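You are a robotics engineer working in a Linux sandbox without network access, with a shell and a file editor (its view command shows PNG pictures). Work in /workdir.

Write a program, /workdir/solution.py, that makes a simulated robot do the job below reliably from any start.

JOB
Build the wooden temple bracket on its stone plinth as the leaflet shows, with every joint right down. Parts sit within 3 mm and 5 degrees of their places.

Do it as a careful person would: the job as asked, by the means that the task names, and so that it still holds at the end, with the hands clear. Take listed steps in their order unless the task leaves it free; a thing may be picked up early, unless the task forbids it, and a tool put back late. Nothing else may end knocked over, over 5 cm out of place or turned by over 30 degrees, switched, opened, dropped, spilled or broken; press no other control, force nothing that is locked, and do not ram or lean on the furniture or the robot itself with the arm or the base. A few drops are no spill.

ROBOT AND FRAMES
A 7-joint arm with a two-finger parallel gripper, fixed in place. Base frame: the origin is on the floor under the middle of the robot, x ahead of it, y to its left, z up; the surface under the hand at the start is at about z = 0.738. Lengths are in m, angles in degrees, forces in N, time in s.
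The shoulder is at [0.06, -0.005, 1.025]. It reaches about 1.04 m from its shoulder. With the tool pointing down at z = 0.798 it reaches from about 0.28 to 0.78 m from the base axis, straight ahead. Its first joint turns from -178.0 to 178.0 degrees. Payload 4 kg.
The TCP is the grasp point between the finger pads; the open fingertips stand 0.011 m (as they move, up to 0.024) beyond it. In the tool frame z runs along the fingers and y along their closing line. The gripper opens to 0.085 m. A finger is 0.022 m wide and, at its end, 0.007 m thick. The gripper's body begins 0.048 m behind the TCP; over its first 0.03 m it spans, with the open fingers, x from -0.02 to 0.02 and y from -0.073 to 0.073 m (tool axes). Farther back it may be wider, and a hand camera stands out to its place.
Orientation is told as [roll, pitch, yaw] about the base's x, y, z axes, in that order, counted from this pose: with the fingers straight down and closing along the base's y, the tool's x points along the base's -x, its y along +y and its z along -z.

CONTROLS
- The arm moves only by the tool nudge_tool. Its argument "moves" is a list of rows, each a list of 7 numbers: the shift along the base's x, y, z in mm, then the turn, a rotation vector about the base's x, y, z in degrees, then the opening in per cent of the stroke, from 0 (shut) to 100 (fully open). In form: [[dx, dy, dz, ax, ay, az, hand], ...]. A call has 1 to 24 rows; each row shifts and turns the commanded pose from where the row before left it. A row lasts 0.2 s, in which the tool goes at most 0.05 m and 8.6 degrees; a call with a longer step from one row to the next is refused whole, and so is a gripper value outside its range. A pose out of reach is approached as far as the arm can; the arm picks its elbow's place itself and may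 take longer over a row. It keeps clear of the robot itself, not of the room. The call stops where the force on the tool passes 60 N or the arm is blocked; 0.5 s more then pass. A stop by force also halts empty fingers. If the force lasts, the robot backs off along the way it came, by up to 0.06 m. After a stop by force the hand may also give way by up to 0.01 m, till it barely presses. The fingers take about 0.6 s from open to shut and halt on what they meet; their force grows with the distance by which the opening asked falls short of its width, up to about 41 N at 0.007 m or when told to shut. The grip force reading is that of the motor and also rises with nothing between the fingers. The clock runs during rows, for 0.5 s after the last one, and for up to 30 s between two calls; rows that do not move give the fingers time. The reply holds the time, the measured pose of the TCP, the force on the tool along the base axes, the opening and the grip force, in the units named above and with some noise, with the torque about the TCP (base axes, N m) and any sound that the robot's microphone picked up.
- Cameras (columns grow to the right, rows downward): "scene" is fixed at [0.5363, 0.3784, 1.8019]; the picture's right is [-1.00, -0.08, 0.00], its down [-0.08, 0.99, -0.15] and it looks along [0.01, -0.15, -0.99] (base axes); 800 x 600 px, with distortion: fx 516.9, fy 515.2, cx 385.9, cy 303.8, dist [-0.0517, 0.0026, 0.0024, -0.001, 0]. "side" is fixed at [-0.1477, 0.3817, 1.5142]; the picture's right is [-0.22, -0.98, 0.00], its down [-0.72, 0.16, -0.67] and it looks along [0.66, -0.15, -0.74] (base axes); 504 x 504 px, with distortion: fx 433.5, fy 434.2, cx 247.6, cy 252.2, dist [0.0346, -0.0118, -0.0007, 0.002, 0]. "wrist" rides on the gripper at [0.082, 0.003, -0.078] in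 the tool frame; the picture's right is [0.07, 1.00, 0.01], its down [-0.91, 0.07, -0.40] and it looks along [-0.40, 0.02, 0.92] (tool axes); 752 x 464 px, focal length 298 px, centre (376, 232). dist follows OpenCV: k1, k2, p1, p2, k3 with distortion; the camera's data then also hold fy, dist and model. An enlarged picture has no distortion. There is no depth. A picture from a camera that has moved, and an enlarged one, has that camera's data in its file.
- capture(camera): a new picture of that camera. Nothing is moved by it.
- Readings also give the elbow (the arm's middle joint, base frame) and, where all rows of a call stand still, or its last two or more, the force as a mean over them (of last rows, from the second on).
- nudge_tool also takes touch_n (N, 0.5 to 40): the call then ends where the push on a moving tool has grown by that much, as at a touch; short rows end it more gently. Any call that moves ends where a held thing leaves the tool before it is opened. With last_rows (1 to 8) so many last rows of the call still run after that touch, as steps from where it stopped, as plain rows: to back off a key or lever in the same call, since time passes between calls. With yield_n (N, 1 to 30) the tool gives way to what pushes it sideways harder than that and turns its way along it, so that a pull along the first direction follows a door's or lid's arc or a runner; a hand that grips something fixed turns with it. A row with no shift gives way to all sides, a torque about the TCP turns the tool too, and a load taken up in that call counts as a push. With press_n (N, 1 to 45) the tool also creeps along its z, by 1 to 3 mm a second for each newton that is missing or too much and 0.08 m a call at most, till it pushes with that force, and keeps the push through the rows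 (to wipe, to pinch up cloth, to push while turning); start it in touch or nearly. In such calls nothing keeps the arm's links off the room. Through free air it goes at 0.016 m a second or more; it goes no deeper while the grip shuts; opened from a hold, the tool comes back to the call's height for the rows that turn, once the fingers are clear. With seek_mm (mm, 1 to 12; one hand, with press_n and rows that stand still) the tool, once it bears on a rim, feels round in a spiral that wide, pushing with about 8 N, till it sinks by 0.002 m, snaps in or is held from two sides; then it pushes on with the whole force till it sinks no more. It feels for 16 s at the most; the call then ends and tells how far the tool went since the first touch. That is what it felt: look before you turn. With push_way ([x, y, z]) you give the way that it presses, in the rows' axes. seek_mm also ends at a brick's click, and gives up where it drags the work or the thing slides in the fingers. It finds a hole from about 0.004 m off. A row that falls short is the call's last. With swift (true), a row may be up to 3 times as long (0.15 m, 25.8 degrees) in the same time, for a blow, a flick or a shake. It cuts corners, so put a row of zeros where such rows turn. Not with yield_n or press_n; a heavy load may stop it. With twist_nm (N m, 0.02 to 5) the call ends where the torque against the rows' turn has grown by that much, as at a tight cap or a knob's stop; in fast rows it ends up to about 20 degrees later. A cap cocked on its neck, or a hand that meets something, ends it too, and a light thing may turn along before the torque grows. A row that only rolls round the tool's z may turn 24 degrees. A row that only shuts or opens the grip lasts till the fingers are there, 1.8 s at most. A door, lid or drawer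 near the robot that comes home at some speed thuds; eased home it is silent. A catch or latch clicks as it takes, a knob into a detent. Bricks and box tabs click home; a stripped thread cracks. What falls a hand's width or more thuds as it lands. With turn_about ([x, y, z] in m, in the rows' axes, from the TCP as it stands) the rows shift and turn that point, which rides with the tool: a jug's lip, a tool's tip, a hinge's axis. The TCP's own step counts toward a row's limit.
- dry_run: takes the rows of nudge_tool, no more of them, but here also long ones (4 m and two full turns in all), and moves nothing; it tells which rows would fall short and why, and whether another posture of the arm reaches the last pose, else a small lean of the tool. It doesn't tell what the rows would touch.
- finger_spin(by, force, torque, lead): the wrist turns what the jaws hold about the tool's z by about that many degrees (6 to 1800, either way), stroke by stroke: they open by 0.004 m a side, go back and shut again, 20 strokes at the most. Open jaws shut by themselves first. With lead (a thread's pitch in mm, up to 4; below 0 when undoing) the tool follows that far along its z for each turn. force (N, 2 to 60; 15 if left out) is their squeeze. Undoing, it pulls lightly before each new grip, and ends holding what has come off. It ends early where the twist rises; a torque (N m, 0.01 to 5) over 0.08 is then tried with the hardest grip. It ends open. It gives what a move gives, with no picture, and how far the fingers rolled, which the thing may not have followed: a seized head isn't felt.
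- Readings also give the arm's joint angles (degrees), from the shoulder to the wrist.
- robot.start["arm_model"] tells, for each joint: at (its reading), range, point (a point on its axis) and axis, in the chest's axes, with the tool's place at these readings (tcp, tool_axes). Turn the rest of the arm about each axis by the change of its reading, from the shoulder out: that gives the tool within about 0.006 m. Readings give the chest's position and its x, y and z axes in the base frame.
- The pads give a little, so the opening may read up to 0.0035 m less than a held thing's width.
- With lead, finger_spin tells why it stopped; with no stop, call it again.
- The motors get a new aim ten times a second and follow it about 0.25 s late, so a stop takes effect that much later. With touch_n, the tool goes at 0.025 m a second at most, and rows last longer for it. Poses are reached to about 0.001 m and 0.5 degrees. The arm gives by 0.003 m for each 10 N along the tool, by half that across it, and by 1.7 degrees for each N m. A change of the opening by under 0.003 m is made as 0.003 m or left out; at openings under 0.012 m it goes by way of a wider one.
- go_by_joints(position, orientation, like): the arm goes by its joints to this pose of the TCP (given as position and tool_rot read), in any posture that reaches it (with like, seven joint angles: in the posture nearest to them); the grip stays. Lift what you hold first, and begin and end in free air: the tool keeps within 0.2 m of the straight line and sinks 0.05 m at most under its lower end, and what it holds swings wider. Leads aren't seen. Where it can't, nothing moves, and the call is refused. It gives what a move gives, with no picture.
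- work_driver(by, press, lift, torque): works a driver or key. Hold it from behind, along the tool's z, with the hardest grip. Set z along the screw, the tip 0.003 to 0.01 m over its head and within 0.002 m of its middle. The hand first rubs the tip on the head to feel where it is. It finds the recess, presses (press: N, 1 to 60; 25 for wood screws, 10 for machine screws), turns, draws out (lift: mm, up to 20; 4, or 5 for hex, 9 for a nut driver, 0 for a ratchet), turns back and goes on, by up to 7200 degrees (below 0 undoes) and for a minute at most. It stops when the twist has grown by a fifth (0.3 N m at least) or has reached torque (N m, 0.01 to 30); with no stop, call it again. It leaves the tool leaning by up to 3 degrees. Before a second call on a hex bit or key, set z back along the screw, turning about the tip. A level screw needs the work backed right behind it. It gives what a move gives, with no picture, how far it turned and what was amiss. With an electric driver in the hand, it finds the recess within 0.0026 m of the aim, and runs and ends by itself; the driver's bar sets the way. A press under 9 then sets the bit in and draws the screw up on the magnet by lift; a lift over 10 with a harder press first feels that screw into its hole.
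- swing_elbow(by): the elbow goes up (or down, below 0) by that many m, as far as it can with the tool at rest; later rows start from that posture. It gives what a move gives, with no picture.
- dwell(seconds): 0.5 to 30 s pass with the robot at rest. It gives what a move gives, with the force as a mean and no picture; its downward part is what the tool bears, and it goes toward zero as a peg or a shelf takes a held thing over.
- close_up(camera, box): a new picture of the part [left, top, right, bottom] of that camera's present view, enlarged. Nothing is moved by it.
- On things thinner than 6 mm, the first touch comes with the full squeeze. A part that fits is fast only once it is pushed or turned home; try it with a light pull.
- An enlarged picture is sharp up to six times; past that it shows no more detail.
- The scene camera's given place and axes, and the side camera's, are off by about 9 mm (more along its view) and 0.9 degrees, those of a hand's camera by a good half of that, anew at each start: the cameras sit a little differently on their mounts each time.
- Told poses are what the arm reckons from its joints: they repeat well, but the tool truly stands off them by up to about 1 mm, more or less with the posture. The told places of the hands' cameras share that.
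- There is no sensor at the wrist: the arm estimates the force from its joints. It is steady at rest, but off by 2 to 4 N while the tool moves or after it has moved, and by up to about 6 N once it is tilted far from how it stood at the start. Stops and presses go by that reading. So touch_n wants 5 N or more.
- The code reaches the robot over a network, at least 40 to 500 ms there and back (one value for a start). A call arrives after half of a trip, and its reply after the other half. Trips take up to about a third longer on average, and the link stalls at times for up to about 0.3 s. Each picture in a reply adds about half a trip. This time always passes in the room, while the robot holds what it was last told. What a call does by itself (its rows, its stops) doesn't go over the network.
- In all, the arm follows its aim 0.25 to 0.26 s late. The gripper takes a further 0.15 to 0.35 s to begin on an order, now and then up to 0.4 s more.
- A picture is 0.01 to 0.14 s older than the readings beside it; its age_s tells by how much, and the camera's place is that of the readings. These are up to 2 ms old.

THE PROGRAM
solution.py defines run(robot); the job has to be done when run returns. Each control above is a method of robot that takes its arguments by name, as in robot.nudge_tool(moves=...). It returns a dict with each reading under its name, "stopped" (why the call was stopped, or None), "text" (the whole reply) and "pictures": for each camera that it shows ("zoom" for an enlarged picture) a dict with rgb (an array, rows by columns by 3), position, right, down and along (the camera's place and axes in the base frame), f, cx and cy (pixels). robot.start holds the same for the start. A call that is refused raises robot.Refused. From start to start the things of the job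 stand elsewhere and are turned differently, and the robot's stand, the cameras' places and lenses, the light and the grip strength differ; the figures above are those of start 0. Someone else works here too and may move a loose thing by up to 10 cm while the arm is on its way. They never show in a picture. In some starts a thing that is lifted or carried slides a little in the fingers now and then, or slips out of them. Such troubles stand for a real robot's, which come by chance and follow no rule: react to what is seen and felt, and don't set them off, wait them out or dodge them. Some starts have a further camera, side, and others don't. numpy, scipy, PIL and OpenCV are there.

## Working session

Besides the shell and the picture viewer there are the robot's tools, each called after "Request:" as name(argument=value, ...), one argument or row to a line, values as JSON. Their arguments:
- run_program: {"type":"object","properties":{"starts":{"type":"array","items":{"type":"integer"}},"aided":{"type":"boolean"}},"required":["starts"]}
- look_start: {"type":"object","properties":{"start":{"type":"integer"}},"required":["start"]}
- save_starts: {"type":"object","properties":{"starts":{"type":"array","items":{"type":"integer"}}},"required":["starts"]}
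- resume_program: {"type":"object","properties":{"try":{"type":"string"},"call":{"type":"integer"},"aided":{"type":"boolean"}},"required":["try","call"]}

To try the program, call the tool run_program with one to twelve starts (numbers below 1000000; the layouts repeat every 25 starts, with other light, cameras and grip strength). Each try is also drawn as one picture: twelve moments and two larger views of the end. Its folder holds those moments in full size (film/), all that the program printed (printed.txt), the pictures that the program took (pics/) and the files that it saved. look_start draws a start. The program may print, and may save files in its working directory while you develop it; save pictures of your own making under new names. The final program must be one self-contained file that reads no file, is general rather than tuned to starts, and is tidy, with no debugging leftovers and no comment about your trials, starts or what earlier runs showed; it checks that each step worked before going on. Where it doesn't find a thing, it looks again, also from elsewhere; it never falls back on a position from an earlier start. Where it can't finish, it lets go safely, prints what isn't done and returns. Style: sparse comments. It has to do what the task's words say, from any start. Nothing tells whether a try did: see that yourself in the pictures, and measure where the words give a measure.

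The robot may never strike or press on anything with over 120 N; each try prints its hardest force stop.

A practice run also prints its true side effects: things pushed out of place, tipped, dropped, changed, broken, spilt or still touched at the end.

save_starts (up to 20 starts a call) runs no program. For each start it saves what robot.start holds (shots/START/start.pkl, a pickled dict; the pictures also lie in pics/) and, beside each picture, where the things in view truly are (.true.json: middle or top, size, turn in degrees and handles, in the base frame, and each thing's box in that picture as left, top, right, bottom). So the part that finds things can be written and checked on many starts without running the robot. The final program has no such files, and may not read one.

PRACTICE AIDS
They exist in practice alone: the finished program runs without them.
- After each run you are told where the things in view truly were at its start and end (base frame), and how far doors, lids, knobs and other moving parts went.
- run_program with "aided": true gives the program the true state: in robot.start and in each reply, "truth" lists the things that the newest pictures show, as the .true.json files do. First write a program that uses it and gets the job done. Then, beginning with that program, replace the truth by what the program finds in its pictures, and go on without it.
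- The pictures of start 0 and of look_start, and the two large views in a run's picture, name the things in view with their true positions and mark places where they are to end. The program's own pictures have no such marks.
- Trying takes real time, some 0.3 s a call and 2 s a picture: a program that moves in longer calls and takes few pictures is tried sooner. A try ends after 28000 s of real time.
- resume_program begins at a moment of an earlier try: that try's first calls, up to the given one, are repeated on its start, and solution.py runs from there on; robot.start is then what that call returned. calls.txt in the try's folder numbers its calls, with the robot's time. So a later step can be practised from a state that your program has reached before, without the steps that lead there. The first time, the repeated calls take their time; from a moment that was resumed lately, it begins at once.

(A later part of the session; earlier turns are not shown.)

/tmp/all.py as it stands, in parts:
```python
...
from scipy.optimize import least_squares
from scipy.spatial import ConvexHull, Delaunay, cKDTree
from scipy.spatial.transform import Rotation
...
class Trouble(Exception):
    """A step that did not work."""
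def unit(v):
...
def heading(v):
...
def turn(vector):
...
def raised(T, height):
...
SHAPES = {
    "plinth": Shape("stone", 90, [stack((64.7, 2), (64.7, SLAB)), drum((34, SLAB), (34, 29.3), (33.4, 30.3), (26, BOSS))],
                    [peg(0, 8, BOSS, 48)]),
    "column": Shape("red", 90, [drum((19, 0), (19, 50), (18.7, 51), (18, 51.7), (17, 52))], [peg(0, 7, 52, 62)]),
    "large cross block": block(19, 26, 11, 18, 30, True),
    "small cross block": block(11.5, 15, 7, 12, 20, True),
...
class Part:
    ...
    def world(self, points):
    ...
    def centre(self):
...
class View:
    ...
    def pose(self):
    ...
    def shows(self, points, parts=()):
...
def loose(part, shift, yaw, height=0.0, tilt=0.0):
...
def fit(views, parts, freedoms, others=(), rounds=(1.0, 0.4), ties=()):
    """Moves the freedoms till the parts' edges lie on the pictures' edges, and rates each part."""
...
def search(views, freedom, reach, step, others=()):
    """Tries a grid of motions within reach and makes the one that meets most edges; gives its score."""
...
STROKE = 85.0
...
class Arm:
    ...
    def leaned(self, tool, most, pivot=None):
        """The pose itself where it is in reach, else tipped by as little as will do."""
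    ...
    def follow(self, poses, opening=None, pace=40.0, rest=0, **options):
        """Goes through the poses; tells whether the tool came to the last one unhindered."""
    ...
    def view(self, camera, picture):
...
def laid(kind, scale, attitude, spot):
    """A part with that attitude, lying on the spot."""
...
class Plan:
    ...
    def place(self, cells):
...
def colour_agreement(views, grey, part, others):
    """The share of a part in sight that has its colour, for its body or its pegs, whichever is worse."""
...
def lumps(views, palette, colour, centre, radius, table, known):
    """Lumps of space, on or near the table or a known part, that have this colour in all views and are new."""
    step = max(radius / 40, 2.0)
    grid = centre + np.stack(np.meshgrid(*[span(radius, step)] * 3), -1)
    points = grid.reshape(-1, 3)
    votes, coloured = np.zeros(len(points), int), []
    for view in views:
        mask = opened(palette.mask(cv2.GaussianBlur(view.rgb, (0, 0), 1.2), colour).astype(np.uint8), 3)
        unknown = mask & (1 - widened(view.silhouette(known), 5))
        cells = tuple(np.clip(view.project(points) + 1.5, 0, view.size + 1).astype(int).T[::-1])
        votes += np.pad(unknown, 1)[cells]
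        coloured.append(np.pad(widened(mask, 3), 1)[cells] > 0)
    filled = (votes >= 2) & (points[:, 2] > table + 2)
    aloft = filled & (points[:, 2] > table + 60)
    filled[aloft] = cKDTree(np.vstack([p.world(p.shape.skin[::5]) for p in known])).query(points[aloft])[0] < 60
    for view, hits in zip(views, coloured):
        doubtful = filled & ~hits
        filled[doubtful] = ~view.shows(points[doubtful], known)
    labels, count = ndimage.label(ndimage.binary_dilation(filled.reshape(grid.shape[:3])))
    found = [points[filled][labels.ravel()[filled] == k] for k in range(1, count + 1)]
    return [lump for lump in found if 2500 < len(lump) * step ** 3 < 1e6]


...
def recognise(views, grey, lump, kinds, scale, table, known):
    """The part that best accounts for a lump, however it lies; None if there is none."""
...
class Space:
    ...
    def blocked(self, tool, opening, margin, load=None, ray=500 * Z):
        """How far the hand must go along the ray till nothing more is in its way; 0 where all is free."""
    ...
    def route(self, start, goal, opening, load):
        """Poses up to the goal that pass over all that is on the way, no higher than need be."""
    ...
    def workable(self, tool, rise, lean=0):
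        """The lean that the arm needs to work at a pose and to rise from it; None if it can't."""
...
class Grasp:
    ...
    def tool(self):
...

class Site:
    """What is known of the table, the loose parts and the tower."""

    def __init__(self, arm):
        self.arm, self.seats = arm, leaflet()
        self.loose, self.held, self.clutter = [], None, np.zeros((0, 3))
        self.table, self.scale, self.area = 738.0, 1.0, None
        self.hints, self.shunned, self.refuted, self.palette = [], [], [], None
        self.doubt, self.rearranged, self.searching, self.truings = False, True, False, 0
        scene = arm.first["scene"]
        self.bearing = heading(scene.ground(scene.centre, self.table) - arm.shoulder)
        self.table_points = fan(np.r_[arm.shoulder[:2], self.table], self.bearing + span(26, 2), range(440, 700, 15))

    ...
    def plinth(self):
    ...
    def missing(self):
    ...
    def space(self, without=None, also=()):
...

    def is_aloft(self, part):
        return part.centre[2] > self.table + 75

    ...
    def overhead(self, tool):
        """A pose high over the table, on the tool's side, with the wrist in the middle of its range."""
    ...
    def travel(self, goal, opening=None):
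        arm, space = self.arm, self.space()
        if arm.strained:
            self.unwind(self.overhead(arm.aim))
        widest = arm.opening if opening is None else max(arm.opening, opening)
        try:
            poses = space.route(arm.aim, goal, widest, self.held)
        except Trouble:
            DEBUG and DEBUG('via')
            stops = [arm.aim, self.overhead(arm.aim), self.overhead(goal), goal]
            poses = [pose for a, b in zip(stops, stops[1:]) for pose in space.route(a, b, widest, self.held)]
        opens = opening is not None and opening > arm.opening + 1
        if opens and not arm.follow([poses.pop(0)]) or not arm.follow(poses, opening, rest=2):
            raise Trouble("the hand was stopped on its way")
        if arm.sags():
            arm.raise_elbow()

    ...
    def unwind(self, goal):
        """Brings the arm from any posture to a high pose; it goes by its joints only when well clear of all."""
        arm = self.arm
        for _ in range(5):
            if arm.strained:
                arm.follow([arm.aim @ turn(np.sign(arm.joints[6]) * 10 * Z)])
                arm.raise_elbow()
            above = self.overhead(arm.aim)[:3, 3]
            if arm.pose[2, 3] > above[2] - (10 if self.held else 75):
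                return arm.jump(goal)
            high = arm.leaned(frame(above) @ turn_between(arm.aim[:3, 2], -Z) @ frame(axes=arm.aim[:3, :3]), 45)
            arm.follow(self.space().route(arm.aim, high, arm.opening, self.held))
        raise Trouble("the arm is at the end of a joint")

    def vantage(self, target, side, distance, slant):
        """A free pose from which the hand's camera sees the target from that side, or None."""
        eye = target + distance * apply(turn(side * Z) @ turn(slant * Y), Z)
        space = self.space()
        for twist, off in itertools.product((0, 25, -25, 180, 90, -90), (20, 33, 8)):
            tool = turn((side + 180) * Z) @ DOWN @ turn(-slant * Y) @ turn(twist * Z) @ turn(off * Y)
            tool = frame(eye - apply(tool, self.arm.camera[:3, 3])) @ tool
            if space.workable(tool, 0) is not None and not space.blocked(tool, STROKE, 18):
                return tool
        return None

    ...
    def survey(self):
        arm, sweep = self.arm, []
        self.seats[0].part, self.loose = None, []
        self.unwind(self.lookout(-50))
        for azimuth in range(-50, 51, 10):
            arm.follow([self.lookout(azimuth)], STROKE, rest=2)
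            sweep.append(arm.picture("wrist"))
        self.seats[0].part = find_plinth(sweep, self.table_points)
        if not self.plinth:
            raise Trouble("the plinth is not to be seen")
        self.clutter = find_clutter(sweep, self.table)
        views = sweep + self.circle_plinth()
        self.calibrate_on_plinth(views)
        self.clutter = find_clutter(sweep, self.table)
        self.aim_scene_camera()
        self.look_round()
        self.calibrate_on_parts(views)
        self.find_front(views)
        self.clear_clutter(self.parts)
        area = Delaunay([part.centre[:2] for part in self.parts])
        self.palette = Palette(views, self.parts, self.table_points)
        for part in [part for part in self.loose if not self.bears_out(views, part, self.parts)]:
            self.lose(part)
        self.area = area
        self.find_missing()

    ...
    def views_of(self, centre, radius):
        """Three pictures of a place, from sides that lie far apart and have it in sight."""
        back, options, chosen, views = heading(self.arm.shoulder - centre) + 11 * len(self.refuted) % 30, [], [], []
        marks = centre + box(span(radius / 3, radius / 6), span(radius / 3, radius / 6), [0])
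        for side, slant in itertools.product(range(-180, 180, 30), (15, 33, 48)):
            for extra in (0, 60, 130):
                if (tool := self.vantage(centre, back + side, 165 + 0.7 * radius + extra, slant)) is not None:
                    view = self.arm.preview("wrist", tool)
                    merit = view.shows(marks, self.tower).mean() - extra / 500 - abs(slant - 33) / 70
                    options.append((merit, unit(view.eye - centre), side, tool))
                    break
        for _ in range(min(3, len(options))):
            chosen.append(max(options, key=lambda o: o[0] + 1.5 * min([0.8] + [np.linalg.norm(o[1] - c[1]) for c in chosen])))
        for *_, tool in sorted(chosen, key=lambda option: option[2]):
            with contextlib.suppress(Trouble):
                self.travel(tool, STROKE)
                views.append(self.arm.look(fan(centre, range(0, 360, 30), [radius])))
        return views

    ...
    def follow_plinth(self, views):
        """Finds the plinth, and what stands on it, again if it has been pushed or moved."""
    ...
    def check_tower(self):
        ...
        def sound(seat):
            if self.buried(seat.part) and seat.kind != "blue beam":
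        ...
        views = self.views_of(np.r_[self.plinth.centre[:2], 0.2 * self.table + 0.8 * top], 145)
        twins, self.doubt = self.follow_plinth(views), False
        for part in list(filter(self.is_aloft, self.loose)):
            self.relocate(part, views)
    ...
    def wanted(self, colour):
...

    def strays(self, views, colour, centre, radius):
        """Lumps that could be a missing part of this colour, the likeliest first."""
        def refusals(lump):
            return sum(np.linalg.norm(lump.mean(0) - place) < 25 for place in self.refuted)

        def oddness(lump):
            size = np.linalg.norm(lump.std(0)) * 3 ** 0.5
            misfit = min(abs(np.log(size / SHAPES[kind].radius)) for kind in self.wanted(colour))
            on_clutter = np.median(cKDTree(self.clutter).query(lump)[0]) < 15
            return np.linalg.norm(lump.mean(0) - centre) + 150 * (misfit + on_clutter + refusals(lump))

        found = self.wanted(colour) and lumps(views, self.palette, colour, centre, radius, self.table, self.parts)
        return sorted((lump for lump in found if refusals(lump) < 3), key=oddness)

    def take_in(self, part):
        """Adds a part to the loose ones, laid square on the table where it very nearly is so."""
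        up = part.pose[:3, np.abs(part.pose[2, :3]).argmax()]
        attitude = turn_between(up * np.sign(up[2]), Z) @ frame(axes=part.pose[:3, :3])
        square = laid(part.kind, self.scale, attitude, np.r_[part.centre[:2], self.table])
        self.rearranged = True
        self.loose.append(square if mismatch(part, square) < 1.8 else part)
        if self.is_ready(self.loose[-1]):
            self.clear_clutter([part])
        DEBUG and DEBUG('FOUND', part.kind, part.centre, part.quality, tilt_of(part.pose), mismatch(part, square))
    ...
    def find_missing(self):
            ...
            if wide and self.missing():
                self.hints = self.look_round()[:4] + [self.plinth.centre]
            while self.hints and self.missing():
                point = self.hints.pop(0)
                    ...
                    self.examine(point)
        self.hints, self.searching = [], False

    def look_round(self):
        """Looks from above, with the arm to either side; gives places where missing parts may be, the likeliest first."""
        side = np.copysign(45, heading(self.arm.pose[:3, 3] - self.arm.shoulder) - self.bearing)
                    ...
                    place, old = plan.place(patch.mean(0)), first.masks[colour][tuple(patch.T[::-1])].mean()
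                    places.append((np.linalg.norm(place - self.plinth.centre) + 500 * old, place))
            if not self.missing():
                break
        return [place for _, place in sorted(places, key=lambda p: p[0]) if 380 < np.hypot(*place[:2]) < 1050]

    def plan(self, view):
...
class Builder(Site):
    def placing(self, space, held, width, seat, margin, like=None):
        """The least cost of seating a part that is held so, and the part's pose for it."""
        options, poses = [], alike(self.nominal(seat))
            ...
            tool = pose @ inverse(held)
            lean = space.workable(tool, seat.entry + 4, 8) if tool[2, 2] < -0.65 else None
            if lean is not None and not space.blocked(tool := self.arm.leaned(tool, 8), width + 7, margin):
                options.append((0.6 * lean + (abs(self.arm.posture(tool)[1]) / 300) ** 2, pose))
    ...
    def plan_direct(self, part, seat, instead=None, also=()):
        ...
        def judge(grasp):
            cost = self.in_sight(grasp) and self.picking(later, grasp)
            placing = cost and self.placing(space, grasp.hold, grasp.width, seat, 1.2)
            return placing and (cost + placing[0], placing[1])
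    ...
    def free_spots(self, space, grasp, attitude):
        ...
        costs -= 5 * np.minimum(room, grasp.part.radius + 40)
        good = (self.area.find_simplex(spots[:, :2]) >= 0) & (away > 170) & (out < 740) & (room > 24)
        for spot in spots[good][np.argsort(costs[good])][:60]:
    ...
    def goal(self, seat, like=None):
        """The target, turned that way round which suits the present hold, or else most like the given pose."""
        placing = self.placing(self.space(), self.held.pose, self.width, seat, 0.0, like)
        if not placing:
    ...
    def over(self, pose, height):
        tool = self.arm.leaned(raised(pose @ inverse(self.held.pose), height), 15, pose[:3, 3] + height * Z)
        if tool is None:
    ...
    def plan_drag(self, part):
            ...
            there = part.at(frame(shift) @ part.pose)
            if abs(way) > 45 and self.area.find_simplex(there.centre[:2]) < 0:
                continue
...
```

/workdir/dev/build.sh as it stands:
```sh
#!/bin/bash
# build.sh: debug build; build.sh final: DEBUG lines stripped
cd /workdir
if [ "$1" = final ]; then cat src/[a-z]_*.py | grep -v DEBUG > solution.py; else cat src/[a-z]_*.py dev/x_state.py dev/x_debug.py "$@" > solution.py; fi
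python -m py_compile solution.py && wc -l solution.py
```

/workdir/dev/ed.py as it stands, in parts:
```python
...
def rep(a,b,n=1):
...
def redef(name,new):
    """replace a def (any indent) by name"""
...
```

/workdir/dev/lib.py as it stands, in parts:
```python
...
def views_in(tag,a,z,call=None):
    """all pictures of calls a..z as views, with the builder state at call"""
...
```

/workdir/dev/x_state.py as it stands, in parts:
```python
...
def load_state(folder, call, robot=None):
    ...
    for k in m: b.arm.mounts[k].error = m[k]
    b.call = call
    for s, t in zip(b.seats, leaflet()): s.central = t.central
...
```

```bash
cd /workdir/dev; cat > e.py <<'E'
from ed import *
rep("from scipy.spatial import ConvexHull, Delaunay, cKDTree","from scipy.spatial import ConvexHull, cKDTree")
rep("area = Delaunay([part.centre[:2] for part in self.parts])","area = ConvexHull([part.centre[:2] for part in self.parts]).equations")
rep("(self.area.find_simplex(spots[:, :2]) >= 0) &","(self.beyond(spots) == 0) &")
rep("self.area.find_simplex(there.centre[:2]) < 0","self.beyond(there.centre)")
rep('''    def is_aloft(self, part):''','''    def beyond(self, points):
        """How far places lie outside the area over which the parts were spread."""
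        return np.maximum((points[..., :2] @ self.area[:, :2].T + self.area[:, 2]).max(-1), 0)

    def is_aloft(self, part):''')
rep("    return [lump for lump in found if 2500 < len(lump) * step ** 3 < 1e6]\n",'''    return [lump for lump in found if len(lump) * step ** 3 > 2500]


def upright_in(views, grey, lump, kinds, scale, table, known):
    """That share of a large lump, if any, which an upright part makes where it touches things of its colour."""
    tree, trials = cKDTree(lump), {}
    for kind, cell in itertools.product(kinds, np.unique(np.round(lump[lump[:, 2] < table + 30, :2] / 18), axis=0)):
        shape, step = SHAPES[kind], 12 if SHAPES[kind].is_bar else 30
        for yaw in range(0, shape.symmetry, step):
            part = laid(kind, scale, turn(yaw * Z), np.r_[18 * cell, table])
            if np.percentile(tree.query(part.world(shape.skin[::20]))[0], 70) < 12:
                trials[part] = search(views, loose(part, 1, 1), [9, 9, 0, 0, 0, step / 2], 2.0, known)
    best = sorted(trials, key=trials.get)[-6:]
    for part in best:
        fit(views, [part], [loose(part, 5, 10)], known, rounds=(1.5, 0.8, 0.4))
        part.quality *= min(1, 0.4 + 0.7 * colour_agreement(views, grey, part, known), part.evidence / 40)
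    return [part.world(part.shape.skin) for part in sorted(best, key=lambda part: part.quality)[-1:] if part.quality > 0.3]
''')
redef('strays','''
    def strays(self, views, colour, centre, radius):
        """Lumps that could be a missing part of this colour, the likeliest first."""
        def refusals(lump):
            return sum(np.linalg.norm(lump.mean(0) - place) < 25 for place in self.refuted)

        def excess(lump):
            size = np.linalg.norm(lump.std(0)) * 3 ** 0.5
            return min((np.log(size / SHAPES[kind].radius) for kind in kinds), key=abs)

        def oddness(lump):
            on_clutter = np.median(cKDTree(self.clutter).query(lump)[0]) < 15
            distance = np.linalg.norm(lump.mean(0) - centre) + self.beyond(lump.mean(0))
            return distance + 150 * (abs(excess(lump)) + on_clutter + refusals(lump))

        kinds = self.wanted(colour)
        found = kinds and lumps(views, self.palette, colour, centre, radius, self.table, self.parts)
        for lump in [lump for lump in found if excess(lump) > 0.2]:
            near = np.linalg.norm((lump - centre)[:, :2], axis=1) < 100 + max(SHAPES[kind].radius for kind in kinds)
            found += upright_in(views, self.palette.grey, lump[near], kinds, self.scale, self.table, self.parts)
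        return sorted((lump for lump in found if refusals(lump) < 3 and excess(lump) < 1.2
                       and self.beyond(lump.mean(0)) < OUTSKIRTS), key=oddness)
''')
rep('''class Site:
''','''OUTSKIRTS = 170.0


class Site:
''')
rep("self.hints, self.shunned, self.refuted, self.palette = [], [], [], None","self.hints, self.shunned, self.refuted, self.searched, self.palette = [], [], [], [], None")
rep('''        self.hints, self.searching = [], False
''','''        self.hints, self.searching, self.searched = [], False, self.searched + visited if self.missing() else []
''')
rep('''                    places.append((np.linalg.norm(place - self.plinth.centre) + 500 * old, place))
''','''                    old += sum(np.linalg.norm((place - other)[:2]) < 60 for other in self.searched)
                    places.append((np.linalg.norm(place - self.plinth.centre) + 500 * old, place))
''')
rep('''                self.hints = self.look_round()[:4] + [self.plinth.centre]
''','''                places = sorted(self.look_round(), key=lambda rated: rated[0] + 3 * self.beyond(rated[1]))
                self.hints = [place for _, place in places if self.beyond(place) < OUTSKIRTS][:4] + [self.plinth.centre]
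''')
rep('''        return [place for _, place in sorted(places, key=lambda p: p[0]) if 380 < np.hypot(*place[:2]) < 1050]
''','''        return places
''')
rep("gives places where missing parts may be, the likeliest first.","gives places where missing parts may be, each after a cost.")
# travel
rep('''            stops = [arm.aim, self.overhead(arm.aim), self.overhead(goal), goal]
            poses = [pose for a, b in zip(stops, stops[1:]) for pose in space.route(a, b, widest, self.held)]
''','''            here, there = self.overhead(arm.aim), self.overhead(goal)
            poses = route(there, goal)
            try:
                poses = route(arm.aim, here) + route(here, there) + poses
            except Trouble:
                self.unwind(there)
''')
rep('''        try:
            poses = space.route(arm.aim, goal, widest, self.held)
''','''        route = functools.partial(self.space().route, opening=widest, load=self.held)
        try:
            poses = route(arm.aim, goal)
''')
rep('''        arm, space = self.arm, self.space()
        if arm.strained:''','''        arm = self.arm
        if arm.strained:''')
rep('''            arm.follow(self.space().route(arm.aim, high, arm.opening, self.held))
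''','''            poses = [raised(arm.aim, above[2] - arm.aim[2, 3])]
            with contextlib.suppress(Trouble):
                poses = poses if high is None else self.space().route(arm.aim, high, arm.opening, self.held)
            arm.follow(poses)
''')
rep('''            if space.workable(tool, 0) is not None and not space.blocked(tool, STROKE, 18):
''','''            over_table = abs(heading(tool[:3, 3] - self.arm.shoulder) - self.bearing) < 68
            if over_table and space.workable(tool, 0) is not None and not space.blocked(tool, STROKE, 18):
''')
rep('''                    merit = view.shows(marks, self.tower).mean() - extra / 500 - abs(slant - 33) / 70
                    options.append((merit, unit(view.eye - centre), side, tool))
''','''                    way = unit(view.eye - centre)
                    merit = view.shows(marks, self.tower).mean() - extra / 500 - abs(slant - 33) / 70
                    merit -= min((unit(self.clutter - centre) @ way > 0.96).sum() / 10, 1)
                    options.append((merit, way, side, tool))
''')
rep('''        twins, self.doubt = self.follow_plinth(views), False
''','''        if not views:
            raise Trouble("the hand can't get to see the tower")
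        twins, self.doubt = self.follow_plinth(views), False
''')
# lean
rep("def placing(self, space, held, width, seat, margin, like=None):","def placing(self, space, held, width, seat, margin, most, like=None):")
rep("lean = space.workable(tool, seat.entry + 4, 8) if","lean = space.workable(tool, seat.entry + 4, most) if")
rep("self.arm.leaned(tool, 8), width + 7","self.arm.leaned(tool, most), width + 7")
rep("seat, 1.2)","seat, 1.2, 10)")
rep("seat, 0.0, like)","seat, 0.0, 13, like)")
rep("height), 15, pose[:3, 3] + height * Z)","height), 19, pose[:3, 3] + height * Z)")
rep('''"""The least cost of seating a part that is held so, and the part's pose for it."""''','''"""The least cost of seating a part that is held so, with that much lean at most, and the part's pose for it."""''')
E
python e.py; cd ..; sed -i 's/^    b.call = call$/    b.call = call\n    if hasattr(b.area, "points"): b.area = ConvexHull(b.area.points).equations/' dev/x_state.py
cat > dev/t1.py <<'E'
import lib; from lib import *; lib.DEBUG=lambda *a,**k: print(*a)
b,V=views_in('38:61',62,78)
vs=list(V.values())
for views,c,r in ((vs[:3],np.array([696.8,-146.6,781]),220),(vs[3:],np.array([781,-111,781.]),85)):
    t=time.time(); L=b.strays(views,'red',c,r); print(time.time()-t,[(len(l),l.mean(0).round()) for l in L])
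p=recognise(views,b.palette.grey,L[0],['column'],b.scale,b.table,b.parts); print(p and (p.centre,p.quality))
E
python dev/t1.py
```

```text
0.5736753940582275 [(654, array([ 782., -112.,  774.])), (1126, array([ 792., -150.,  772.])), (1303, array([ 520., -142.,  777.])), (21, array([ 715., -352.,  789.]))]
0.20519471168518066 [(5818, array([ 782., -110.,  769.])), (10794, array([ 797., -161.,  774.]))]
recognise 5818 [(0.7911173208551412, 0), (0.7872839883130639, 0), (0.7444011539971981, 0), (0.32083708030157343, 89), (0.30522473253000204, 90), (np.float64(0.2973963191628032), 86)]
(array([ 781.82, -111.69,  772.95]), 0.7911173208551412)
```

```bash
cd /workdir; dev/build.sh; python -m pyflakes solution.py 2>/dev/null | head
```

```text
2460 solution.py
```

Request:
run_program(
  starts=[60,61,56,63,64,65,66,67,68,69,70,71],
)

```text
start 60: the program ran to its end; ended at 793 s after 459 calls; force stops 0; side effects: none; picture: runs/039_start60/film.png
truly, at the start (base frame, m): stone plinth middle [0.538, 0.29, 0.757], turned 180.0 degrees; round column middle [0.344, 0.206, 0.764], turned 54.0 degrees; large cross block middle [0.637, 0.027, 0.747], turned -153.0 degrees; short blue arm middle [0.322, 0.622, 0.748], turned -77.0 degrees; short green arm middle [0.315, 0.342, 0.747], turned -86.0 degrees; grooved block middle [0.592, -0.073, 0.742], turned 105.0 degrees; grooved block middle [0.721, 0.081, 0.742], turned -37.0 degrees; grooved block middle [0.453, -0.044, 0.742], turned 40.0 degrees; grooved block middle [0.577, 0.169, 0.742], turned 130.0 degrees; small cross block middle [0.592, 0.11, 0.742], turned 10.0 degrees; long blue arm middle [0.516, 0.577, 0.748], turned -179.0 degrees; long green arm middle [0.42, 0.474,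 0.747], turned -9.0 degrees; grooved block middle [0.718, 0.155, 0.742], turned 54.0 degrees; grooved block middle [0.495, 0.052, 0.742], turned -6.0 degrees; grooved block middle [0.41, 0.096, 0.742], turned -46.0 degrees; grooved block middle [0.517, 0.144, 0.742], turned 147.0 degrees
truly, at the end (base frame, m): stone plinth middle [0.538, 0.29, 0.757], turned 180.0 degrees; round column middle [0.539, 0.29, 0.799], turned -90.0 degrees; large cross block middle [0.539, 0.29, 0.837], turned 179.0 degrees; short blue arm middle [0.539, 0.29, 0.856], turned 179.0 degrees; short green arm middle [0.539, 0.29, 0.856], turned 89.0 degrees; grooved block middle [0.541, 0.375, 0.913], turned 180.0 degrees; grooved block middle [0.625, 0.289, 0.913], turned -91.0 degrees; grooved block middle [0.538, 0.205, 0.913], turned -1.0 degrees; grooved block middle [0.495, 0.291, 0.875], turned 179.0 degrees; small cross block middle [0.539, 0.29, 0.875], turned -91.0 degrees; long blue arm middle [0.54, 0.29, 0.893], turned 179.0 degrees; long green arm middle [0.539, 0.29, 0.893], turned 89.0 degrees; grooved block middle [0.539, 0.245, 0.875], turned -91.0 degrees; grooved block middle [0.455, 0.291, 0.913], turned 89.0 degrees; grooved block middle [0.54, 0.335, 0.875], turned 89.0 degrees; grooved block middle [0.584, 0.29, 0.875], turned 179.0 degrees
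459 END 0

start 61: the program ran to its end; ended at 1055 s after 523 calls; force stops 0; side effects: none; picture: runs/039_start61/film.png
truly, at the start (base frame, m): stone plinth middle [0.605, 0.215, 0.765], turned -29.0 degrees; round column middle [0.696, -0.146, 0.772], turned 66.0 degrees; large cross block middle [0.517, 0.121, 0.756], turned 80.0 degrees; short blue arm middle [0.263, 0.557, 0.756], turned -134.0 degrees; short green arm middle [0.16, 0.39, 0.756], turned 131.0 degrees; grooved block middle [0.796, 0.036, 0.751], turned -117.0 degrees; grooved block middle [0.31, 0.254, 0.751], turned -73.0 degrees; grooved block middle [0.714, -0.013, 0.751], turned -42.0 degrees; grooved block middle [0.578, 0.064, 0.751], turned -115.0 degrees; small cross block middle [0.663, 0.025, 0.751], turned -103.0 degrees; long blue arm middle [0.529, 0.308, 0.756], turned 57.0 degrees; long green arm middle [0.409, 0.417, 0.756], turned 50.0 degrees; grooved block middle [0.791, -0.032, 0.751], turned -10.0 degrees; grooved block middle [0.473, 0.011, 0.751], turned -99.0 degrees; grooved block middle [0.63, -0.052, 0.751], turned -103.0 degrees; grooved block middle [0.412, 0.073, 0.751], turned 4.0 degrees
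truly, at the end (base frame, m): stone plinth middle [0.605, 0.215, 0.765], turned -29.0 degrees; round column middle [0.605, 0.215, 0.806], turned 151.0 degrees; large cross block middle [0.605, 0.216, 0.842], turned -29.0 degrees; short blue arm middle [0.605, 0.216, 0.86], turned -29.0 degrees; short green arm middle [0.605, 0.216, 0.86], turned -119.0 degrees; grooved block middle [0.677, 0.176, 0.914], turned -117.0 degrees; grooved block middle [0.645, 0.288, 0.914], turned 151.0 degrees; grooved block middle [0.584, 0.178, 0.879], turned 61.0 degrees; grooved block middle [0.643, 0.195, 0.879], turned -29.0 degrees; small cross block middle [0.605, 0.216, 0.879], turned 151.0 degrees; long blue arm middle [0.605, 0.216, 0.895], turned 151.0 degrees; long green arm middle [0.605, 0.216, 0.895], turned 61.0 degrees; grooved block middle [0.566, 0.144, 0.914], turned -29.0 degrees; grooved block middle [0.626, 0.253, 0.879], turned 61.0 degrees; grooved block middle [0.533, 0.255, 0.914], turned -118.0 degrees; grooved block middle [0.567, 0.236, 0.879], turned 151.0 degrees
122  the hand was stopped on its way
433  the blue beam did not come up
523 END 0

start 56: the program ran to its end; ended at 731 s after 413 calls; force stops 0; side effects: none; picture: runs/039_start56/film.png
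truly, at the start (base frame, m): stone plinth middle [0.645, 0.318, 0.765], turned -50.0 degrees; round column middle [0.468, 0.193, 0.772], turned -144.0 degrees; large cross block middle [0.56, 0.212, 0.756], turned 75.0 degrees; short blue arm middle [0.323, 0.258, 0.756], turned -33.0 degrees; short green arm middle [0.208, 0.377, 0.756], turned -42.0 degrees; grooved block middle [0.444, 0.312, 0.751], turned 179.0 degrees; grooved block middle [0.732, -0.039, 0.751], turned -3.0 degrees; grooved block middle [0.686, 0.063, 0.751], turned -21.0 degrees; grooved block middle [0.542, 0.082, 0.751], turned 153.0 degrees; small cross block middle [0.496, 0.128, 0.751], turned -71.0 degrees; long blue arm middle [0.386, 0.573, 0.756], turned -140.0 degrees; long green arm middle [0.355, 0.319, 0.756], turned -39.0 degrees; grooved block middle [0.776, -0.065, 0.751], turned -122.0 degrees; grooved block middle [0.728, 0.149, 0.751], turned 133.0 degrees; grooved block middle [0.733, -0.116, 0.751], turned 62.0 degrees; grooved block middle [0.895, 0.238, 0.751], turned 101.0 degrees
truly, at the end (base frame, m): stone plinth middle [0.645, 0.318, 0.765], turned -50.0 degrees; round column middle [0.645, 0.318, 0.805], turned 131.0 degrees; large cross block middle [0.645, 0.318, 0.841], turned -50.0 degrees; short blue arm middle [0.645, 0.318, 0.859], turned -50.0 degrees; short green arm middle [0.645, 0.318, 0.859], turned 40.0 degrees; grooved block middle [0.618, 0.351, 0.877], turned -50.0 degrees; grooved block middle [0.593, 0.38, 0.913], turned 41.0 degrees; grooved block middle [0.613, 0.291, 0.877], turned 40.0 degrees; grooved block middle [0.677, 0.345, 0.877], turned -140.0 degrees; small cross block middle [0.645, 0.318, 0.877], turned -140.0 degrees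; long blue arm middle [0.645, 0.318, 0.894], turned 130.0 degrees; long green arm middle [0.645, 0.318, 0.894], turned 40.0 degrees; grooved block middle [0.707, 0.37, 0.913], turned -50.0 degrees; grooved block middle [0.672, 0.286, 0.877], turned 130.0 degrees; grooved block middle [0.584, 0.265, 0.913], turned 131.0 degrees; grooved block middle [0.697, 0.256, 0.913], turned 41.0 degrees
413 END 0

start 63: the program ran to its end; ended at 886 s after 475 calls; force stops 0; side effects: none; picture: runs/039_start63/film.png
truly, at the start (base frame, m): stone plinth middle [0.553, 0.311, 0.76], turned 58.0 degrees; round column middle [0.774, -0.076, 0.768], turned -35.0 degrees; large cross block middle [0.569, 0.134, 0.751], turned -165.0 degrees; short blue arm middle [0.351, 0.294, 0.751], turned 126.0 degrees; short green arm middle [0.252, 0.442, 0.751], turned -176.0 degrees; grooved block middle [0.565, 0.025, 0.746], turned 86.0 degrees; grooved block middle [0.488, 0.15, 0.746], turned 66.0 degrees; grooved block middle [0.741, 0.002, 0.746], turned -65.0 degrees; grooved block middle [0.636, 0.205, 0.746], turned 179.0 degrees; small cross block middle [0.665, -0.042, 0.746], turned 163.0 degrees; long blue arm middle [0.478, 0.469, 0.751], turned -146.0 degrees; long green arm middle [0.438, 0.516, 0.751], turned 48.0 degrees; grooved block middle [0.905, 0.164, 0.746], turned 16.0 degrees; grooved block middle [0.673, 0.067, 0.746], turned 164.0 degrees; grooved block middle [0.732, 0.169, 0.746], turned -130.0 degrees; grooved block middle [0.823, 0.118, 0.746], turned 8.0 degrees
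truly, at the end (base frame, m): stone plinth middle [0.553, 0.311, 0.76], turned 58.0 degrees; round column middle [0.553, 0.311, 0.803], turned 59.0 degrees; large cross block middle [0.553, 0.311, 0.841], turned 149.0 degrees; short blue arm middle [0.553, 0.311, 0.86], turned -121.0 degrees; short green arm middle [0.553, 0.311, 0.86], turned -31.0 degrees; grooved block middle [0.596, 0.385, 0.918], turned 149.0 degrees; grooved block middle [0.53, 0.272, 0.88], turned -121.0 degrees; grooved block middle [0.478, 0.355, 0.918], turned -121.0 degrees; grooved block middle [0.576, 0.35, 0.88], turned 59.0 degrees; small cross block middle [0.553, 0.311, 0.88], turned 59.0 degrees; long blue arm middle [0.552, 0.311, 0.898], turned -121.0 degrees; long green arm middle [0.552, 0.311, 0.898], turned -31.0 degrees; grooved block middle [0.627, 0.267, 0.918], turned 59.0 degrees; grooved block middle [0.592, 0.288, 0.88], turned 149.0 degrees; grooved block middle [0.514, 0.334, 0.88], turned 149.0 degrees; grooved block middle [0.508, 0.237, 0.918], turned -31.0 degrees
475 END 0

start 64: the program ran to its end; ended at 699 s after 420 calls; force stops 0; side effects: none; picture: runs/039_start64/film.png
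truly, at the start (base frame, m): stone plinth middle [0.512, 0.301, 0.761], turned -37.0 degrees; round column middle [0.807, 0.269, 0.768], turned -134.0 degrees; large cross block middle [0.664, 0.121, 0.752], turned 174.0 degrees; short blue arm middle [0.277, 0.333, 0.752], turned 49.0 degrees; short green arm middle [0.135, 0.419, 0.752], turned -84.0 degrees; grooved block middle [0.561, 0.125, 0.746], turned -62.0 degrees; grooved block middle [0.695, -0.069, 0.746], turned -41.0 degrees; grooved block middle [0.831, 0.331, 0.746], turned -125.0 degrees; grooved block middle [0.566, 0.018, 0.746], turned 130.0 degrees; small cross block middle [0.797, 0.016, 0.746], turned -28.0 degrees; long blue arm middle [0.283, 0.528, 0.752], turned -134.0 degrees; long green arm middle [0.443, 0.214, 0.752], turned -45.0 degrees; grooved block middle [0.749, 0.048, 0.746], turned -176.0 degrees; grooved block middle [0.656, 0.351, 0.746], turned 4.0 degrees; grooved block middle [0.617, 0.245, 0.746], turned -61.0 degrees; grooved block middle [0.721, 0.194, 0.746], turned 83.0 degrees
truly, at the end (base frame, m): stone plinth middle [0.512, 0.301, 0.761], turned -37.0 degrees; round column middle [0.513, 0.301, 0.804], turned -128.0 degrees; large cross block middle [0.513, 0.301, 0.842], turned 53.0 degrees; short blue arm middle [0.513, 0.301, 0.861], turned -37.0 degrees; short green arm middle [0.513, 0.301, 0.861], turned 53.0 degrees; grooved block middle [0.54, 0.337, 0.881], turned 53.0 degrees; grooved block middle [0.461, 0.233, 0.919], turned 143.0 degrees; grooved block middle [0.444, 0.353, 0.919], turned -127.0 degrees; grooved block middle [0.582, 0.25, 0.919], turned -128.0 degrees; small cross block middle [0.513, 0.301, 0.881], turned 53.0 degrees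; long blue arm middle [0.513, 0.301, 0.899], turned -37.0 degrees; long green arm middle [0.513, 0.301, 0.899], turned 53.0 degrees; grooved block middle [0.565, 0.37, 0.919], turned 143.0 degrees; grooved block middle [0.477, 0.328, 0.881], turned -37.0 degrees; grooved block middle [0.55, 0.274, 0.881], turned 143.0 degrees; grooved block middle [0.485, 0.265, 0.881], turned 53.0 degrees
420 END 0

start 65: the program ran to its end; ended at 718 s after 418 calls; force stops 0; side effects: none; picture: runs/039_start65/film.png
truly, at the start (base frame, m): stone plinth middle [0.481, 0.308, 0.761], turned -31.0 degrees; round column middle [0.675, 0.181, 0.768], turned -147.0 degrees; large cross block middle [0.587, 0.378, 0.752], turned 84.0 degrees; short blue arm middle [0.4, 0.179, 0.752], turned 133.0 degrees; short green arm middle [0.196, 0.353, 0.752], turned -34.0 degrees; grooved block middle [0.783, 0.349, 0.748], turned 95.0 degrees; grooved block middle [0.813, 0.242, 0.748], turned -86.0 degrees; grooved block middle [0.732, 0.173, 0.748], turned 148.0 degrees; grooved block middle [0.566, 0.45, 0.748], turned 47.0 degrees; small cross block middle [0.704, 0.075, 0.748], turned -17.0 degrees; long blue arm middle [0.409, 0.386, 0.752], turned -135.0 degrees; long green arm middle [0.194, 0.57, 0.752], turned 57.0 degrees; grooved block middle [0.683, -0.027, 0.748], turned 61.0 degrees; grooved block middle [0.518, 0.094, 0.748], turned 161.0 degrees; grooved block middle [0.599, 0.286, 0.748], turned -175.0 degrees; grooved block middle [0.53, 0.194, 0.748], turned -58.0 degrees
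truly, at the end (base frame, m): stone plinth middle [0.481, 0.308, 0.761], turned -31.0 degrees; round column middle [0.481, 0.309, 0.801], turned 149.0 degrees; large cross block middle [0.481, 0.309, 0.837], turned -122.0 degrees; short blue arm middle [0.481, 0.309, 0.854], turned -31.0 degrees; short green arm middle [0.481, 0.309, 0.854], turned 59.0 degrees; grooved block middle [0.412, 0.351, 0.908], turned 59.0 degrees; grooved block middle [0.523, 0.378, 0.908], turned -31.0 degrees; grooved block middle [0.55, 0.268, 0.908], turned 59.0 degrees; grooved block middle [0.504, 0.345, 0.873], turned 59.0 degrees; small cross block middle [0.481, 0.309, 0.873], turned 59.0 degrees; long blue arm middle [0.481, 0.309, 0.889], turned 149.0 degrees; long green arm middle [0.481, 0.309, 0.889], turned -121.0 degrees; grooved block middle [0.439, 0.24, 0.908], turned -30.0 degrees; grooved block middle [0.459, 0.273, 0.873], turned -121.0 degrees; grooved block middle [0.517, 0.287, 0.873], turned 149.0 degrees; grooved block middle [0.445, 0.331, 0.873], turned -31.0 degrees
418 END 0

start 66: the program ran to its end; ended at 837 s after 471 calls; force stops 0; side effects: none; picture: runs/039_start66/film.png
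truly, at the start (base frame, m): stone plinth middle [0.609, 0.301, 0.762], turned -48.0 degrees; round column middle [0.868, -0.045, 0.769], turned 31.0 degrees; large cross block middle [0.672, 0.129, 0.752], turned -66.0 degrees; short blue arm middle [0.246, 0.302, 0.752], turned -64.0 degrees; short green arm middle [0.345, 0.182, 0.752], turned 151.0 degrees; grooved block middle [0.513, 0.12, 0.747], turned 169.0 degrees; grooved block middle [0.598, 0.083, 0.747], turned 38.0 degrees; grooved block middle [0.767, -0.053, 0.747], turned 91.0 degrees; grooved block middle [0.668, 0.031, 0.747], turned 128.0 degrees; small cross block middle [0.535, 0.168, 0.747], turned 82.0 degrees; long blue arm middle [0.283, 0.435, 0.752], turned -146.0 degrees; long green arm middle [0.441, 0.362, 0.752], turned 43.0 degrees; grooved block middle [0.683, -0.095, 0.747], turned 62.0 degrees; grooved block middle [0.439, 0.113, 0.747], turned -98.0 degrees; grooved block middle [0.732, 0.205, 0.747], turned -80.0 degrees; grooved block middle [0.757, 0.131, 0.747], turned 23.0 degrees
truly, at the end (base frame, m): stone plinth middle [0.609, 0.301, 0.762], turned -48.0 degrees; round column middle [0.61, 0.301, 0.805], turned 42.0 degrees; large cross block middle [0.61, 0.301, 0.843], turned -137.0 degrees; short blue arm middle [0.61, 0.301, 0.862], turned 133.0 degrees; short green arm middle [0.61, 0.301, 0.862], turned -137.0 degrees; grooved block middle [0.579, 0.335, 0.882], turned -47.0 degrees; grooved block middle [0.643, 0.333, 0.882], turned -137.0 degrees; grooved block middle [0.673, 0.361, 0.92], turned 132.0 degrees; grooved block middle [0.551, 0.365, 0.92], turned -138.0 degrees; small cross block middle [0.61, 0.301, 0.882], turned 43.0 degrees; long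 blue arm middle [0.61, 0.301, 0.9], turned -47.0 degrees; long green arm middle [0.61, 0.301, 0.9], turned 43.0 degrees; grooved block middle [0.547, 0.242, 0.92], turned -47.0 degrees; grooved block middle [0.669, 0.238, 0.92], turned 42.0 degrees; grooved block middle [0.641, 0.268, 0.882], turned 133.0 degrees; grooved block middle [0.577, 0.27, 0.882], turned 43.0 degrees
159  the grooved block is not where it was
471 END 0

start 67: the program ran to its end; ended at 784 s after 421 calls; force stops 0; side effects: none; picture: runs/039_start67/film.png
truly, at the start (base frame, m): stone plinth middle [0.5, 0.333, 0.771], turned -107.0 degrees; round column middle [0.723, 0.118, 0.778], turned -166.0 degrees; large cross block middle [0.765, 0.062, 0.761], turned -155.0 degrees; short blue arm middle [0.348, 0.24, 0.761], turned -80.0 degrees; short green arm middle [0.106, 0.453, 0.761], turned -15.0 degrees; grooved block middle [0.602, 0.204, 0.756], turned -5.0 degrees; grooved block middle [0.511, 0.106, 0.756], turned -149.0 degrees; grooved block middle [0.655, 0.242, 0.756], turned 59.0 degrees; grooved block middle [0.438, 0.137, 0.756], turned -67.0 degrees; small cross block middle [0.506, 0.034, 0.756], turned 53.0 degrees; long blue arm middle [0.283, 0.52, 0.761], turned -129.0 degrees; long green arm middle [0.246, 0.585, 0.761], turned 38.0 degrees; grooved block middle [0.567, 0.02, 0.756], turned 0.0 degrees; grooved block middle [0.646, 0.008, 0.756], turned 130.0 degrees; grooved block middle [0.642, -0.077, 0.756], turned 116.0 degrees; grooved block middle [0.517, 0.193, 0.756], turned 134.0 degrees
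truly, at the end (base frame, m): stone plinth middle [0.5, 0.333, 0.771], turned -107.0 degrees; round column middle [0.501, 0.333, 0.813], turned 163.0 degrees; large cross block middle [0.501, 0.333, 0.851], turned -17.0 degrees; short blue arm middle [0.501, 0.333, 0.87], turned 73.0 degrees; short green arm middle [0.501, 0.333, 0.87], turned -16.0 degrees; grooved block middle [0.514, 0.376, 0.889], turned -107.0 degrees; grooved block middle [0.477, 0.251, 0.927], turned 163.0 degrees; grooved block middle [0.545, 0.32, 0.889], turned 164.0 degrees; grooved block middle [0.458, 0.346, 0.89], turned -16.0 degrees; small cross block middle [0.501, 0.333, 0.889], turned -16.0 degrees; long blue arm middle [0.502, 0.333, 0.907], turned -107.0 degrees; long green arm middle [0.502, 0.333, 0.907], turned -16.0 degrees; grooved block middle [0.526, 0.415, 0.927], turned -17.0 degrees; grooved block middle [0.584, 0.309, 0.927], turned -107.0 degrees; grooved block middle [0.419, 0.357, 0.927], turned -107.0 degrees; grooved block middle [0.489, 0.29, 0.89], turned -106.0 degrees
421 END 0

start 68: the program ran to its end; ended at 2214 s after 793 calls; force stops 0; side effects: none; picture: runs/039_start68/film.png
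truly, at the start (base frame, m): stone plinth middle [0.51, 0.261, 0.772], turned 139.0 degrees; round column middle [0.614, 0.338, 0.778], turned -165.0 degrees; large cross block middle [0.682, 0.296, 0.763], turned 3.0 degrees; short blue arm middle [0.377, 0.143, 0.763], turned -38.0 degrees; short green arm middle [0.412, 0.185, 0.763], turned -36.0 degrees; grooved block middle [0.499, 0.1, 0.759], turned -160.0 degrees; grooved block middle [0.596, 0.047, 0.759], turned 127.0 degrees; grooved block middle [0.675, -0.052, 0.759], turned -20.0 degrees; grooved block middle [0.775, -0.057, 0.759], turned -133.0 degrees; small cross block middle [0.738, 0.143, 0.759], turned 178.0 degrees; long blue arm middle [0.232, 0.425, 0.763], turned 132.0 degrees; long green arm middle [0.447, 0.405, 0.763], turned 44.0 degrees; grooved block middle [0.777, 0.082, 0.759], turned -84.0 degrees; grooved block middle [0.653, 0.167, 0.759], turned -37.0 degrees; grooved block middle [0.678, 0.113, 0.759], turned -127.0 degrees; grooved block middle [0.685, -0.15, 0.759], turned -126.0 degrees
truly, at the end (base frame, m): stone plinth middle [0.51, 0.261, 0.772], turned 139.0 degrees; round column middle [0.614, 0.338, 0.778], turned -165.0 degrees; large cross block middle [0.682, 0.296, 0.763], turned 3.0 degrees; short blue arm middle [0.377, 0.143, 0.763], turned -38.0 degrees; short green arm middle [0.412, 0.185, 0.763], turned -36.0 degrees; grooved block middle [0.499, 0.1, 0.759], turned -160.0 degrees; grooved block middle [0.596, 0.047, 0.759], turned 127.0 degrees; grooved block middle [0.675, -0.052, 0.759], turned -20.0 degrees; grooved block middle [0.775, -0.057, 0.759], turned -133.0 degrees; small cross block middle [0.738, 0.143, 0.759], turned 178.0 degrees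; long blue arm middle [0.232, 0.425, 0.763], turned 132.0 degrees; long green arm middle [0.447, 0.405, 0.763], turned 44.0 degrees; grooved block middle [0.777, 0.082, 0.759], turned -84.0 degrees; grooved block middle [0.653, 0.167, 0.759], turned -37.0 degrees; grooved block middle [0.678, 0.113, 0.759], turned -127.0 degrees; grooved block middle [0.685, -0.15, 0.759], turned -126.0 degrees
Not done: column (step 2), large cross block (step 3), short blue arm (step 4), short green arm (step 5), small cross block (step 6), grooved block (step 7), grooved block (step 7), grooved block (step 7), grooved block (step 7), long blue arm (step 8), long green arm (step 9), grooved block (step 10), grooved block (step 10), grooved block (step 10), grooved block (step 10), blue beam (step 11), blue beam (step 11), green beam (step 12), green beam (step 12). The last trouble: no column can be found.
110  no column can be found
153  no column can be found
209  no column can be found
654  no column can be found
692  no column can be found
746  no column can be found
793 END 19

start 69: the program ran to its end; ended at 774 s after 453 calls; force stops 0; side effects: none; picture: runs/039_start69/film.png
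truly, at the start (base frame, m): stone plinth middle [0.55, 0.025, 0.757], turned -89.0 degrees; round column middle [0.591, -0.354, 0.765], turned -96.0 degrees; large cross block middle [0.407, -0.285, 0.748], turned 126.0 degrees; short blue arm middle [0.394, 0.009, 0.748], turned 116.0 degrees; short green arm middle [0.383, 0.253, 0.748], turned -88.0 degrees; grooved block middle [0.768, -0.25, 0.742], turned 7.0 degrees; grooved block middle [0.561, -0.154, 0.742], turned 162.0 degrees; grooved block middle [0.377, -0.181, 0.742], turned 68.0 degrees; grooved block middle [0.717, -0.142, 0.742], turned -72.0 degrees; small cross block middle [0.374, -0.086, 0.742], turned 25.0 degrees; long blue arm middle [0.514, 0.127, 0.748], turned 1.0 degrees; long green arm middle [0.534, 0.407, 0.748], turned -10.0 degrees; grooved block middle [0.481, -0.082, 0.742], turned 18.0 degrees; grooved block middle [0.653, -0.16, 0.742], turned -43.0 degrees; grooved block middle [0.507, -0.258, 0.742], turned 88.0 degrees; grooved block middle [0.378, -0.367, 0.742], turned -24.0 degrees
truly, at the end (base frame, m): stone plinth middle [0.55, 0.025, 0.757], turned -89.0 degrees; round column middle [0.55, 0.025, 0.801], turned -179.0 degrees; large cross block middle [0.55, 0.025, 0.839], turned 1.0 degrees; short blue arm middle [0.55, 0.024, 0.858], turned -89.0 degrees; short green arm middle [0.551, 0.024, 0.858], turned 1.0 degrees; grooved block middle [0.637, 0.027, 0.916], turned 91.0 degrees; grooved block middle [0.549, 0.07, 0.878], turned -89.0 degrees; grooved block middle [0.552, -0.062, 0.916], turned -179.0 degrees; grooved block middle [0.505, 0.024, 0.878], turned 1.0 degrees; small cross block middle [0.55, 0.024, 0.878], turned -89.0 degrees; long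 blue arm middle [0.55, 0.025, 0.896], turned 91.0 degrees; long green arm middle [0.55, 0.025, 0.896], turned 1.0 degrees; grooved block middle [0.551, -0.021, 0.878], turned 91.0 degrees; grooved block middle [0.596, 0.026, 0.878], turned 2.0 degrees; grooved block middle [0.549, 0.111, 0.916], turned -179.0 degrees; grooved block middle [0.464, 0.022, 0.916], turned 92.0 degrees
 77  the column is not where it was
453 END 0

start 70: the program ran to its end; ended at 844 s after 440 calls; force stops 0; side effects: none; picture: runs/039_start70/film.png
truly, at the start (base frame, m): stone plinth middle [0.52, 0.234, 0.769], turned -54.0 degrees; round column middle [0.664, 0.235, 0.776], turned 114.0 degrees; large cross block middle [0.706, 0.025, 0.76], turned 99.0 degrees; short blue arm middle [0.619, 0.349, 0.76], turned -60.0 degrees; short green arm middle [0.146, 0.415, 0.76], turned 112.0 degrees; grooved block middle [0.644, -0.037, 0.754], turned -34.0 degrees; grooved block middle [0.587, -0.078, 0.754], turned -1.0 degrees; grooved block middle [0.552, 0.101, 0.754], turned 15.0 degrees; grooved block middle [0.403, 0.183, 0.754], turned 155.0 degrees; small cross block middle [0.412, 0.084, 0.754], turned -109.0 degrees; long blue arm middle [0.447, 0.317, 0.76], turned -146.0 degrees; long green arm middle [0.262, 0.588, 0.76], turned -136.0 degrees; grooved block middle [0.454, 0.047, 0.754], turned -7.0 degrees; grooved block middle [0.754, 0.157, 0.754], turned -81.0 degrees; grooved block middle [0.543, 0.02, 0.754], turned 7.0 degrees; grooved block middle [0.695, 0.091, 0.754], turned -41.0 degrees
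truly, at the end (base frame, m): stone plinth middle [0.52, 0.234, 0.769], turned -54.0 degrees; round column middle [0.521, 0.234, 0.812], turned 36.0 degrees; large cross block middle [0.521, 0.234, 0.849], turned 35.0 degrees; short blue arm middle [0.521, 0.234, 0.868], turned -55.0 degrees; short green arm middle [0.521, 0.234, 0.868], turned 35.0 degrees; grooved block middle [0.591, 0.283, 0.925], turned 125.0 degrees; grooved block middle [0.451, 0.185, 0.925], turned -55.0 degrees; grooved block middle [0.495, 0.271, 0.887], turned -54.0 degrees; grooved block middle [0.547, 0.198, 0.887], turned 125.0 degrees; small cross block middle [0.521, 0.234, 0.887], turned 125.0 degrees; long blue arm middle [0.521, 0.234, 0.905], turned 125.0 degrees; long green arm middle [0.521, 0.234, 0.905], turned 35.0 degrees; grooved block middle [0.558, 0.26, 0.887], turned -145.0 degrees; grooved block middle [0.472, 0.303, 0.925], turned -144.0 degrees; grooved block middle [0.484, 0.209, 0.887], turned 35.0 degrees; grooved block middle [0.57, 0.164, 0.925], turned 36.0 degrees
117  the short green arm is not where it was
440 END 0

start 71: the program ran to its end; ended at 808 s after 426 calls; force stops 0; side effects: none; picture: runs/039_start71/film.png
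truly, at the start (base frame, m): stone plinth middle [0.536, 0.284, 0.759], turned -55.0 degrees; round column middle [0.758, -0.01, 0.765], turned -169.0 degrees; large cross block middle [0.675, 0.219, 0.75], turned 165.0 degrees; short blue arm middle [0.343, 0.277, 0.75], turned -9.0 degrees; short green arm middle [0.164, 0.41, 0.75], turned 149.0 degrees; grooved block middle [0.356, 0.345, 0.746], turned -111.0 degrees; grooved block middle [0.599, 0.057, 0.746], turned -130.0 degrees; grooved block middle [0.675, 0.034, 0.746], turned -73.0 degrees; grooved block middle [0.723, 0.311, 0.746], turned 116.0 degrees; small cross block middle [0.403, 0.181, 0.746], turned 58.0 degrees; long blue arm middle [0.438, 0.474, 0.75], turned 49.0 degrees; long green arm middle [0.295, 0.562, 0.75], turned 53.0 degrees; grooved block middle [0.511, 0.157, 0.746], turned 54.0 degrees; grooved block middle [0.579, 0.182, 0.746], turned -33.0 degrees; grooved block middle [0.826, 0.245, 0.746], turned 137.0 degrees; grooved block middle [0.699, 0.361, 0.746], turned 84.0 degrees
truly, at the end (base frame, m): stone plinth middle [0.536, 0.284, 0.759], turned -55.0 degrees; round column middle [0.537, 0.285, 0.797], turned -146.0 degrees; large cross block middle [0.537, 0.285, 0.83], turned -146.0 degrees; short blue arm middle [0.537, 0.285, 0.846], turned -55.0 degrees; short green arm middle [0.537, 0.285, 0.846], turned -146.0 degrees; grooved block middle [0.58, 0.222, 0.897], turned 35.0 degrees; grooved block middle [0.494, 0.347, 0.897], turned 35.0 degrees; grooved block middle [0.599, 0.329, 0.897], turned 125.0 degrees; grooved block middle [0.504, 0.262, 0.864], turned 35.0 degrees; small cross block middle [0.537, 0.285, 0.864], turned -55.0 degrees; long blue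 arm middle [0.537, 0.285, 0.879], turned -55.0 degrees; long green arm middle [0.537, 0.285, 0.879], turned -145.0 degrees; grooved block middle [0.515, 0.317, 0.864], turned -55.0 degrees; grooved block middle [0.56, 0.252, 0.864], turned 125.0 degrees; grooved block middle [0.475, 0.241, 0.897], turned 125.0 degrees; grooved block middle [0.57, 0.307, 0.864], turned 35.0 degrees
426 END 0
```

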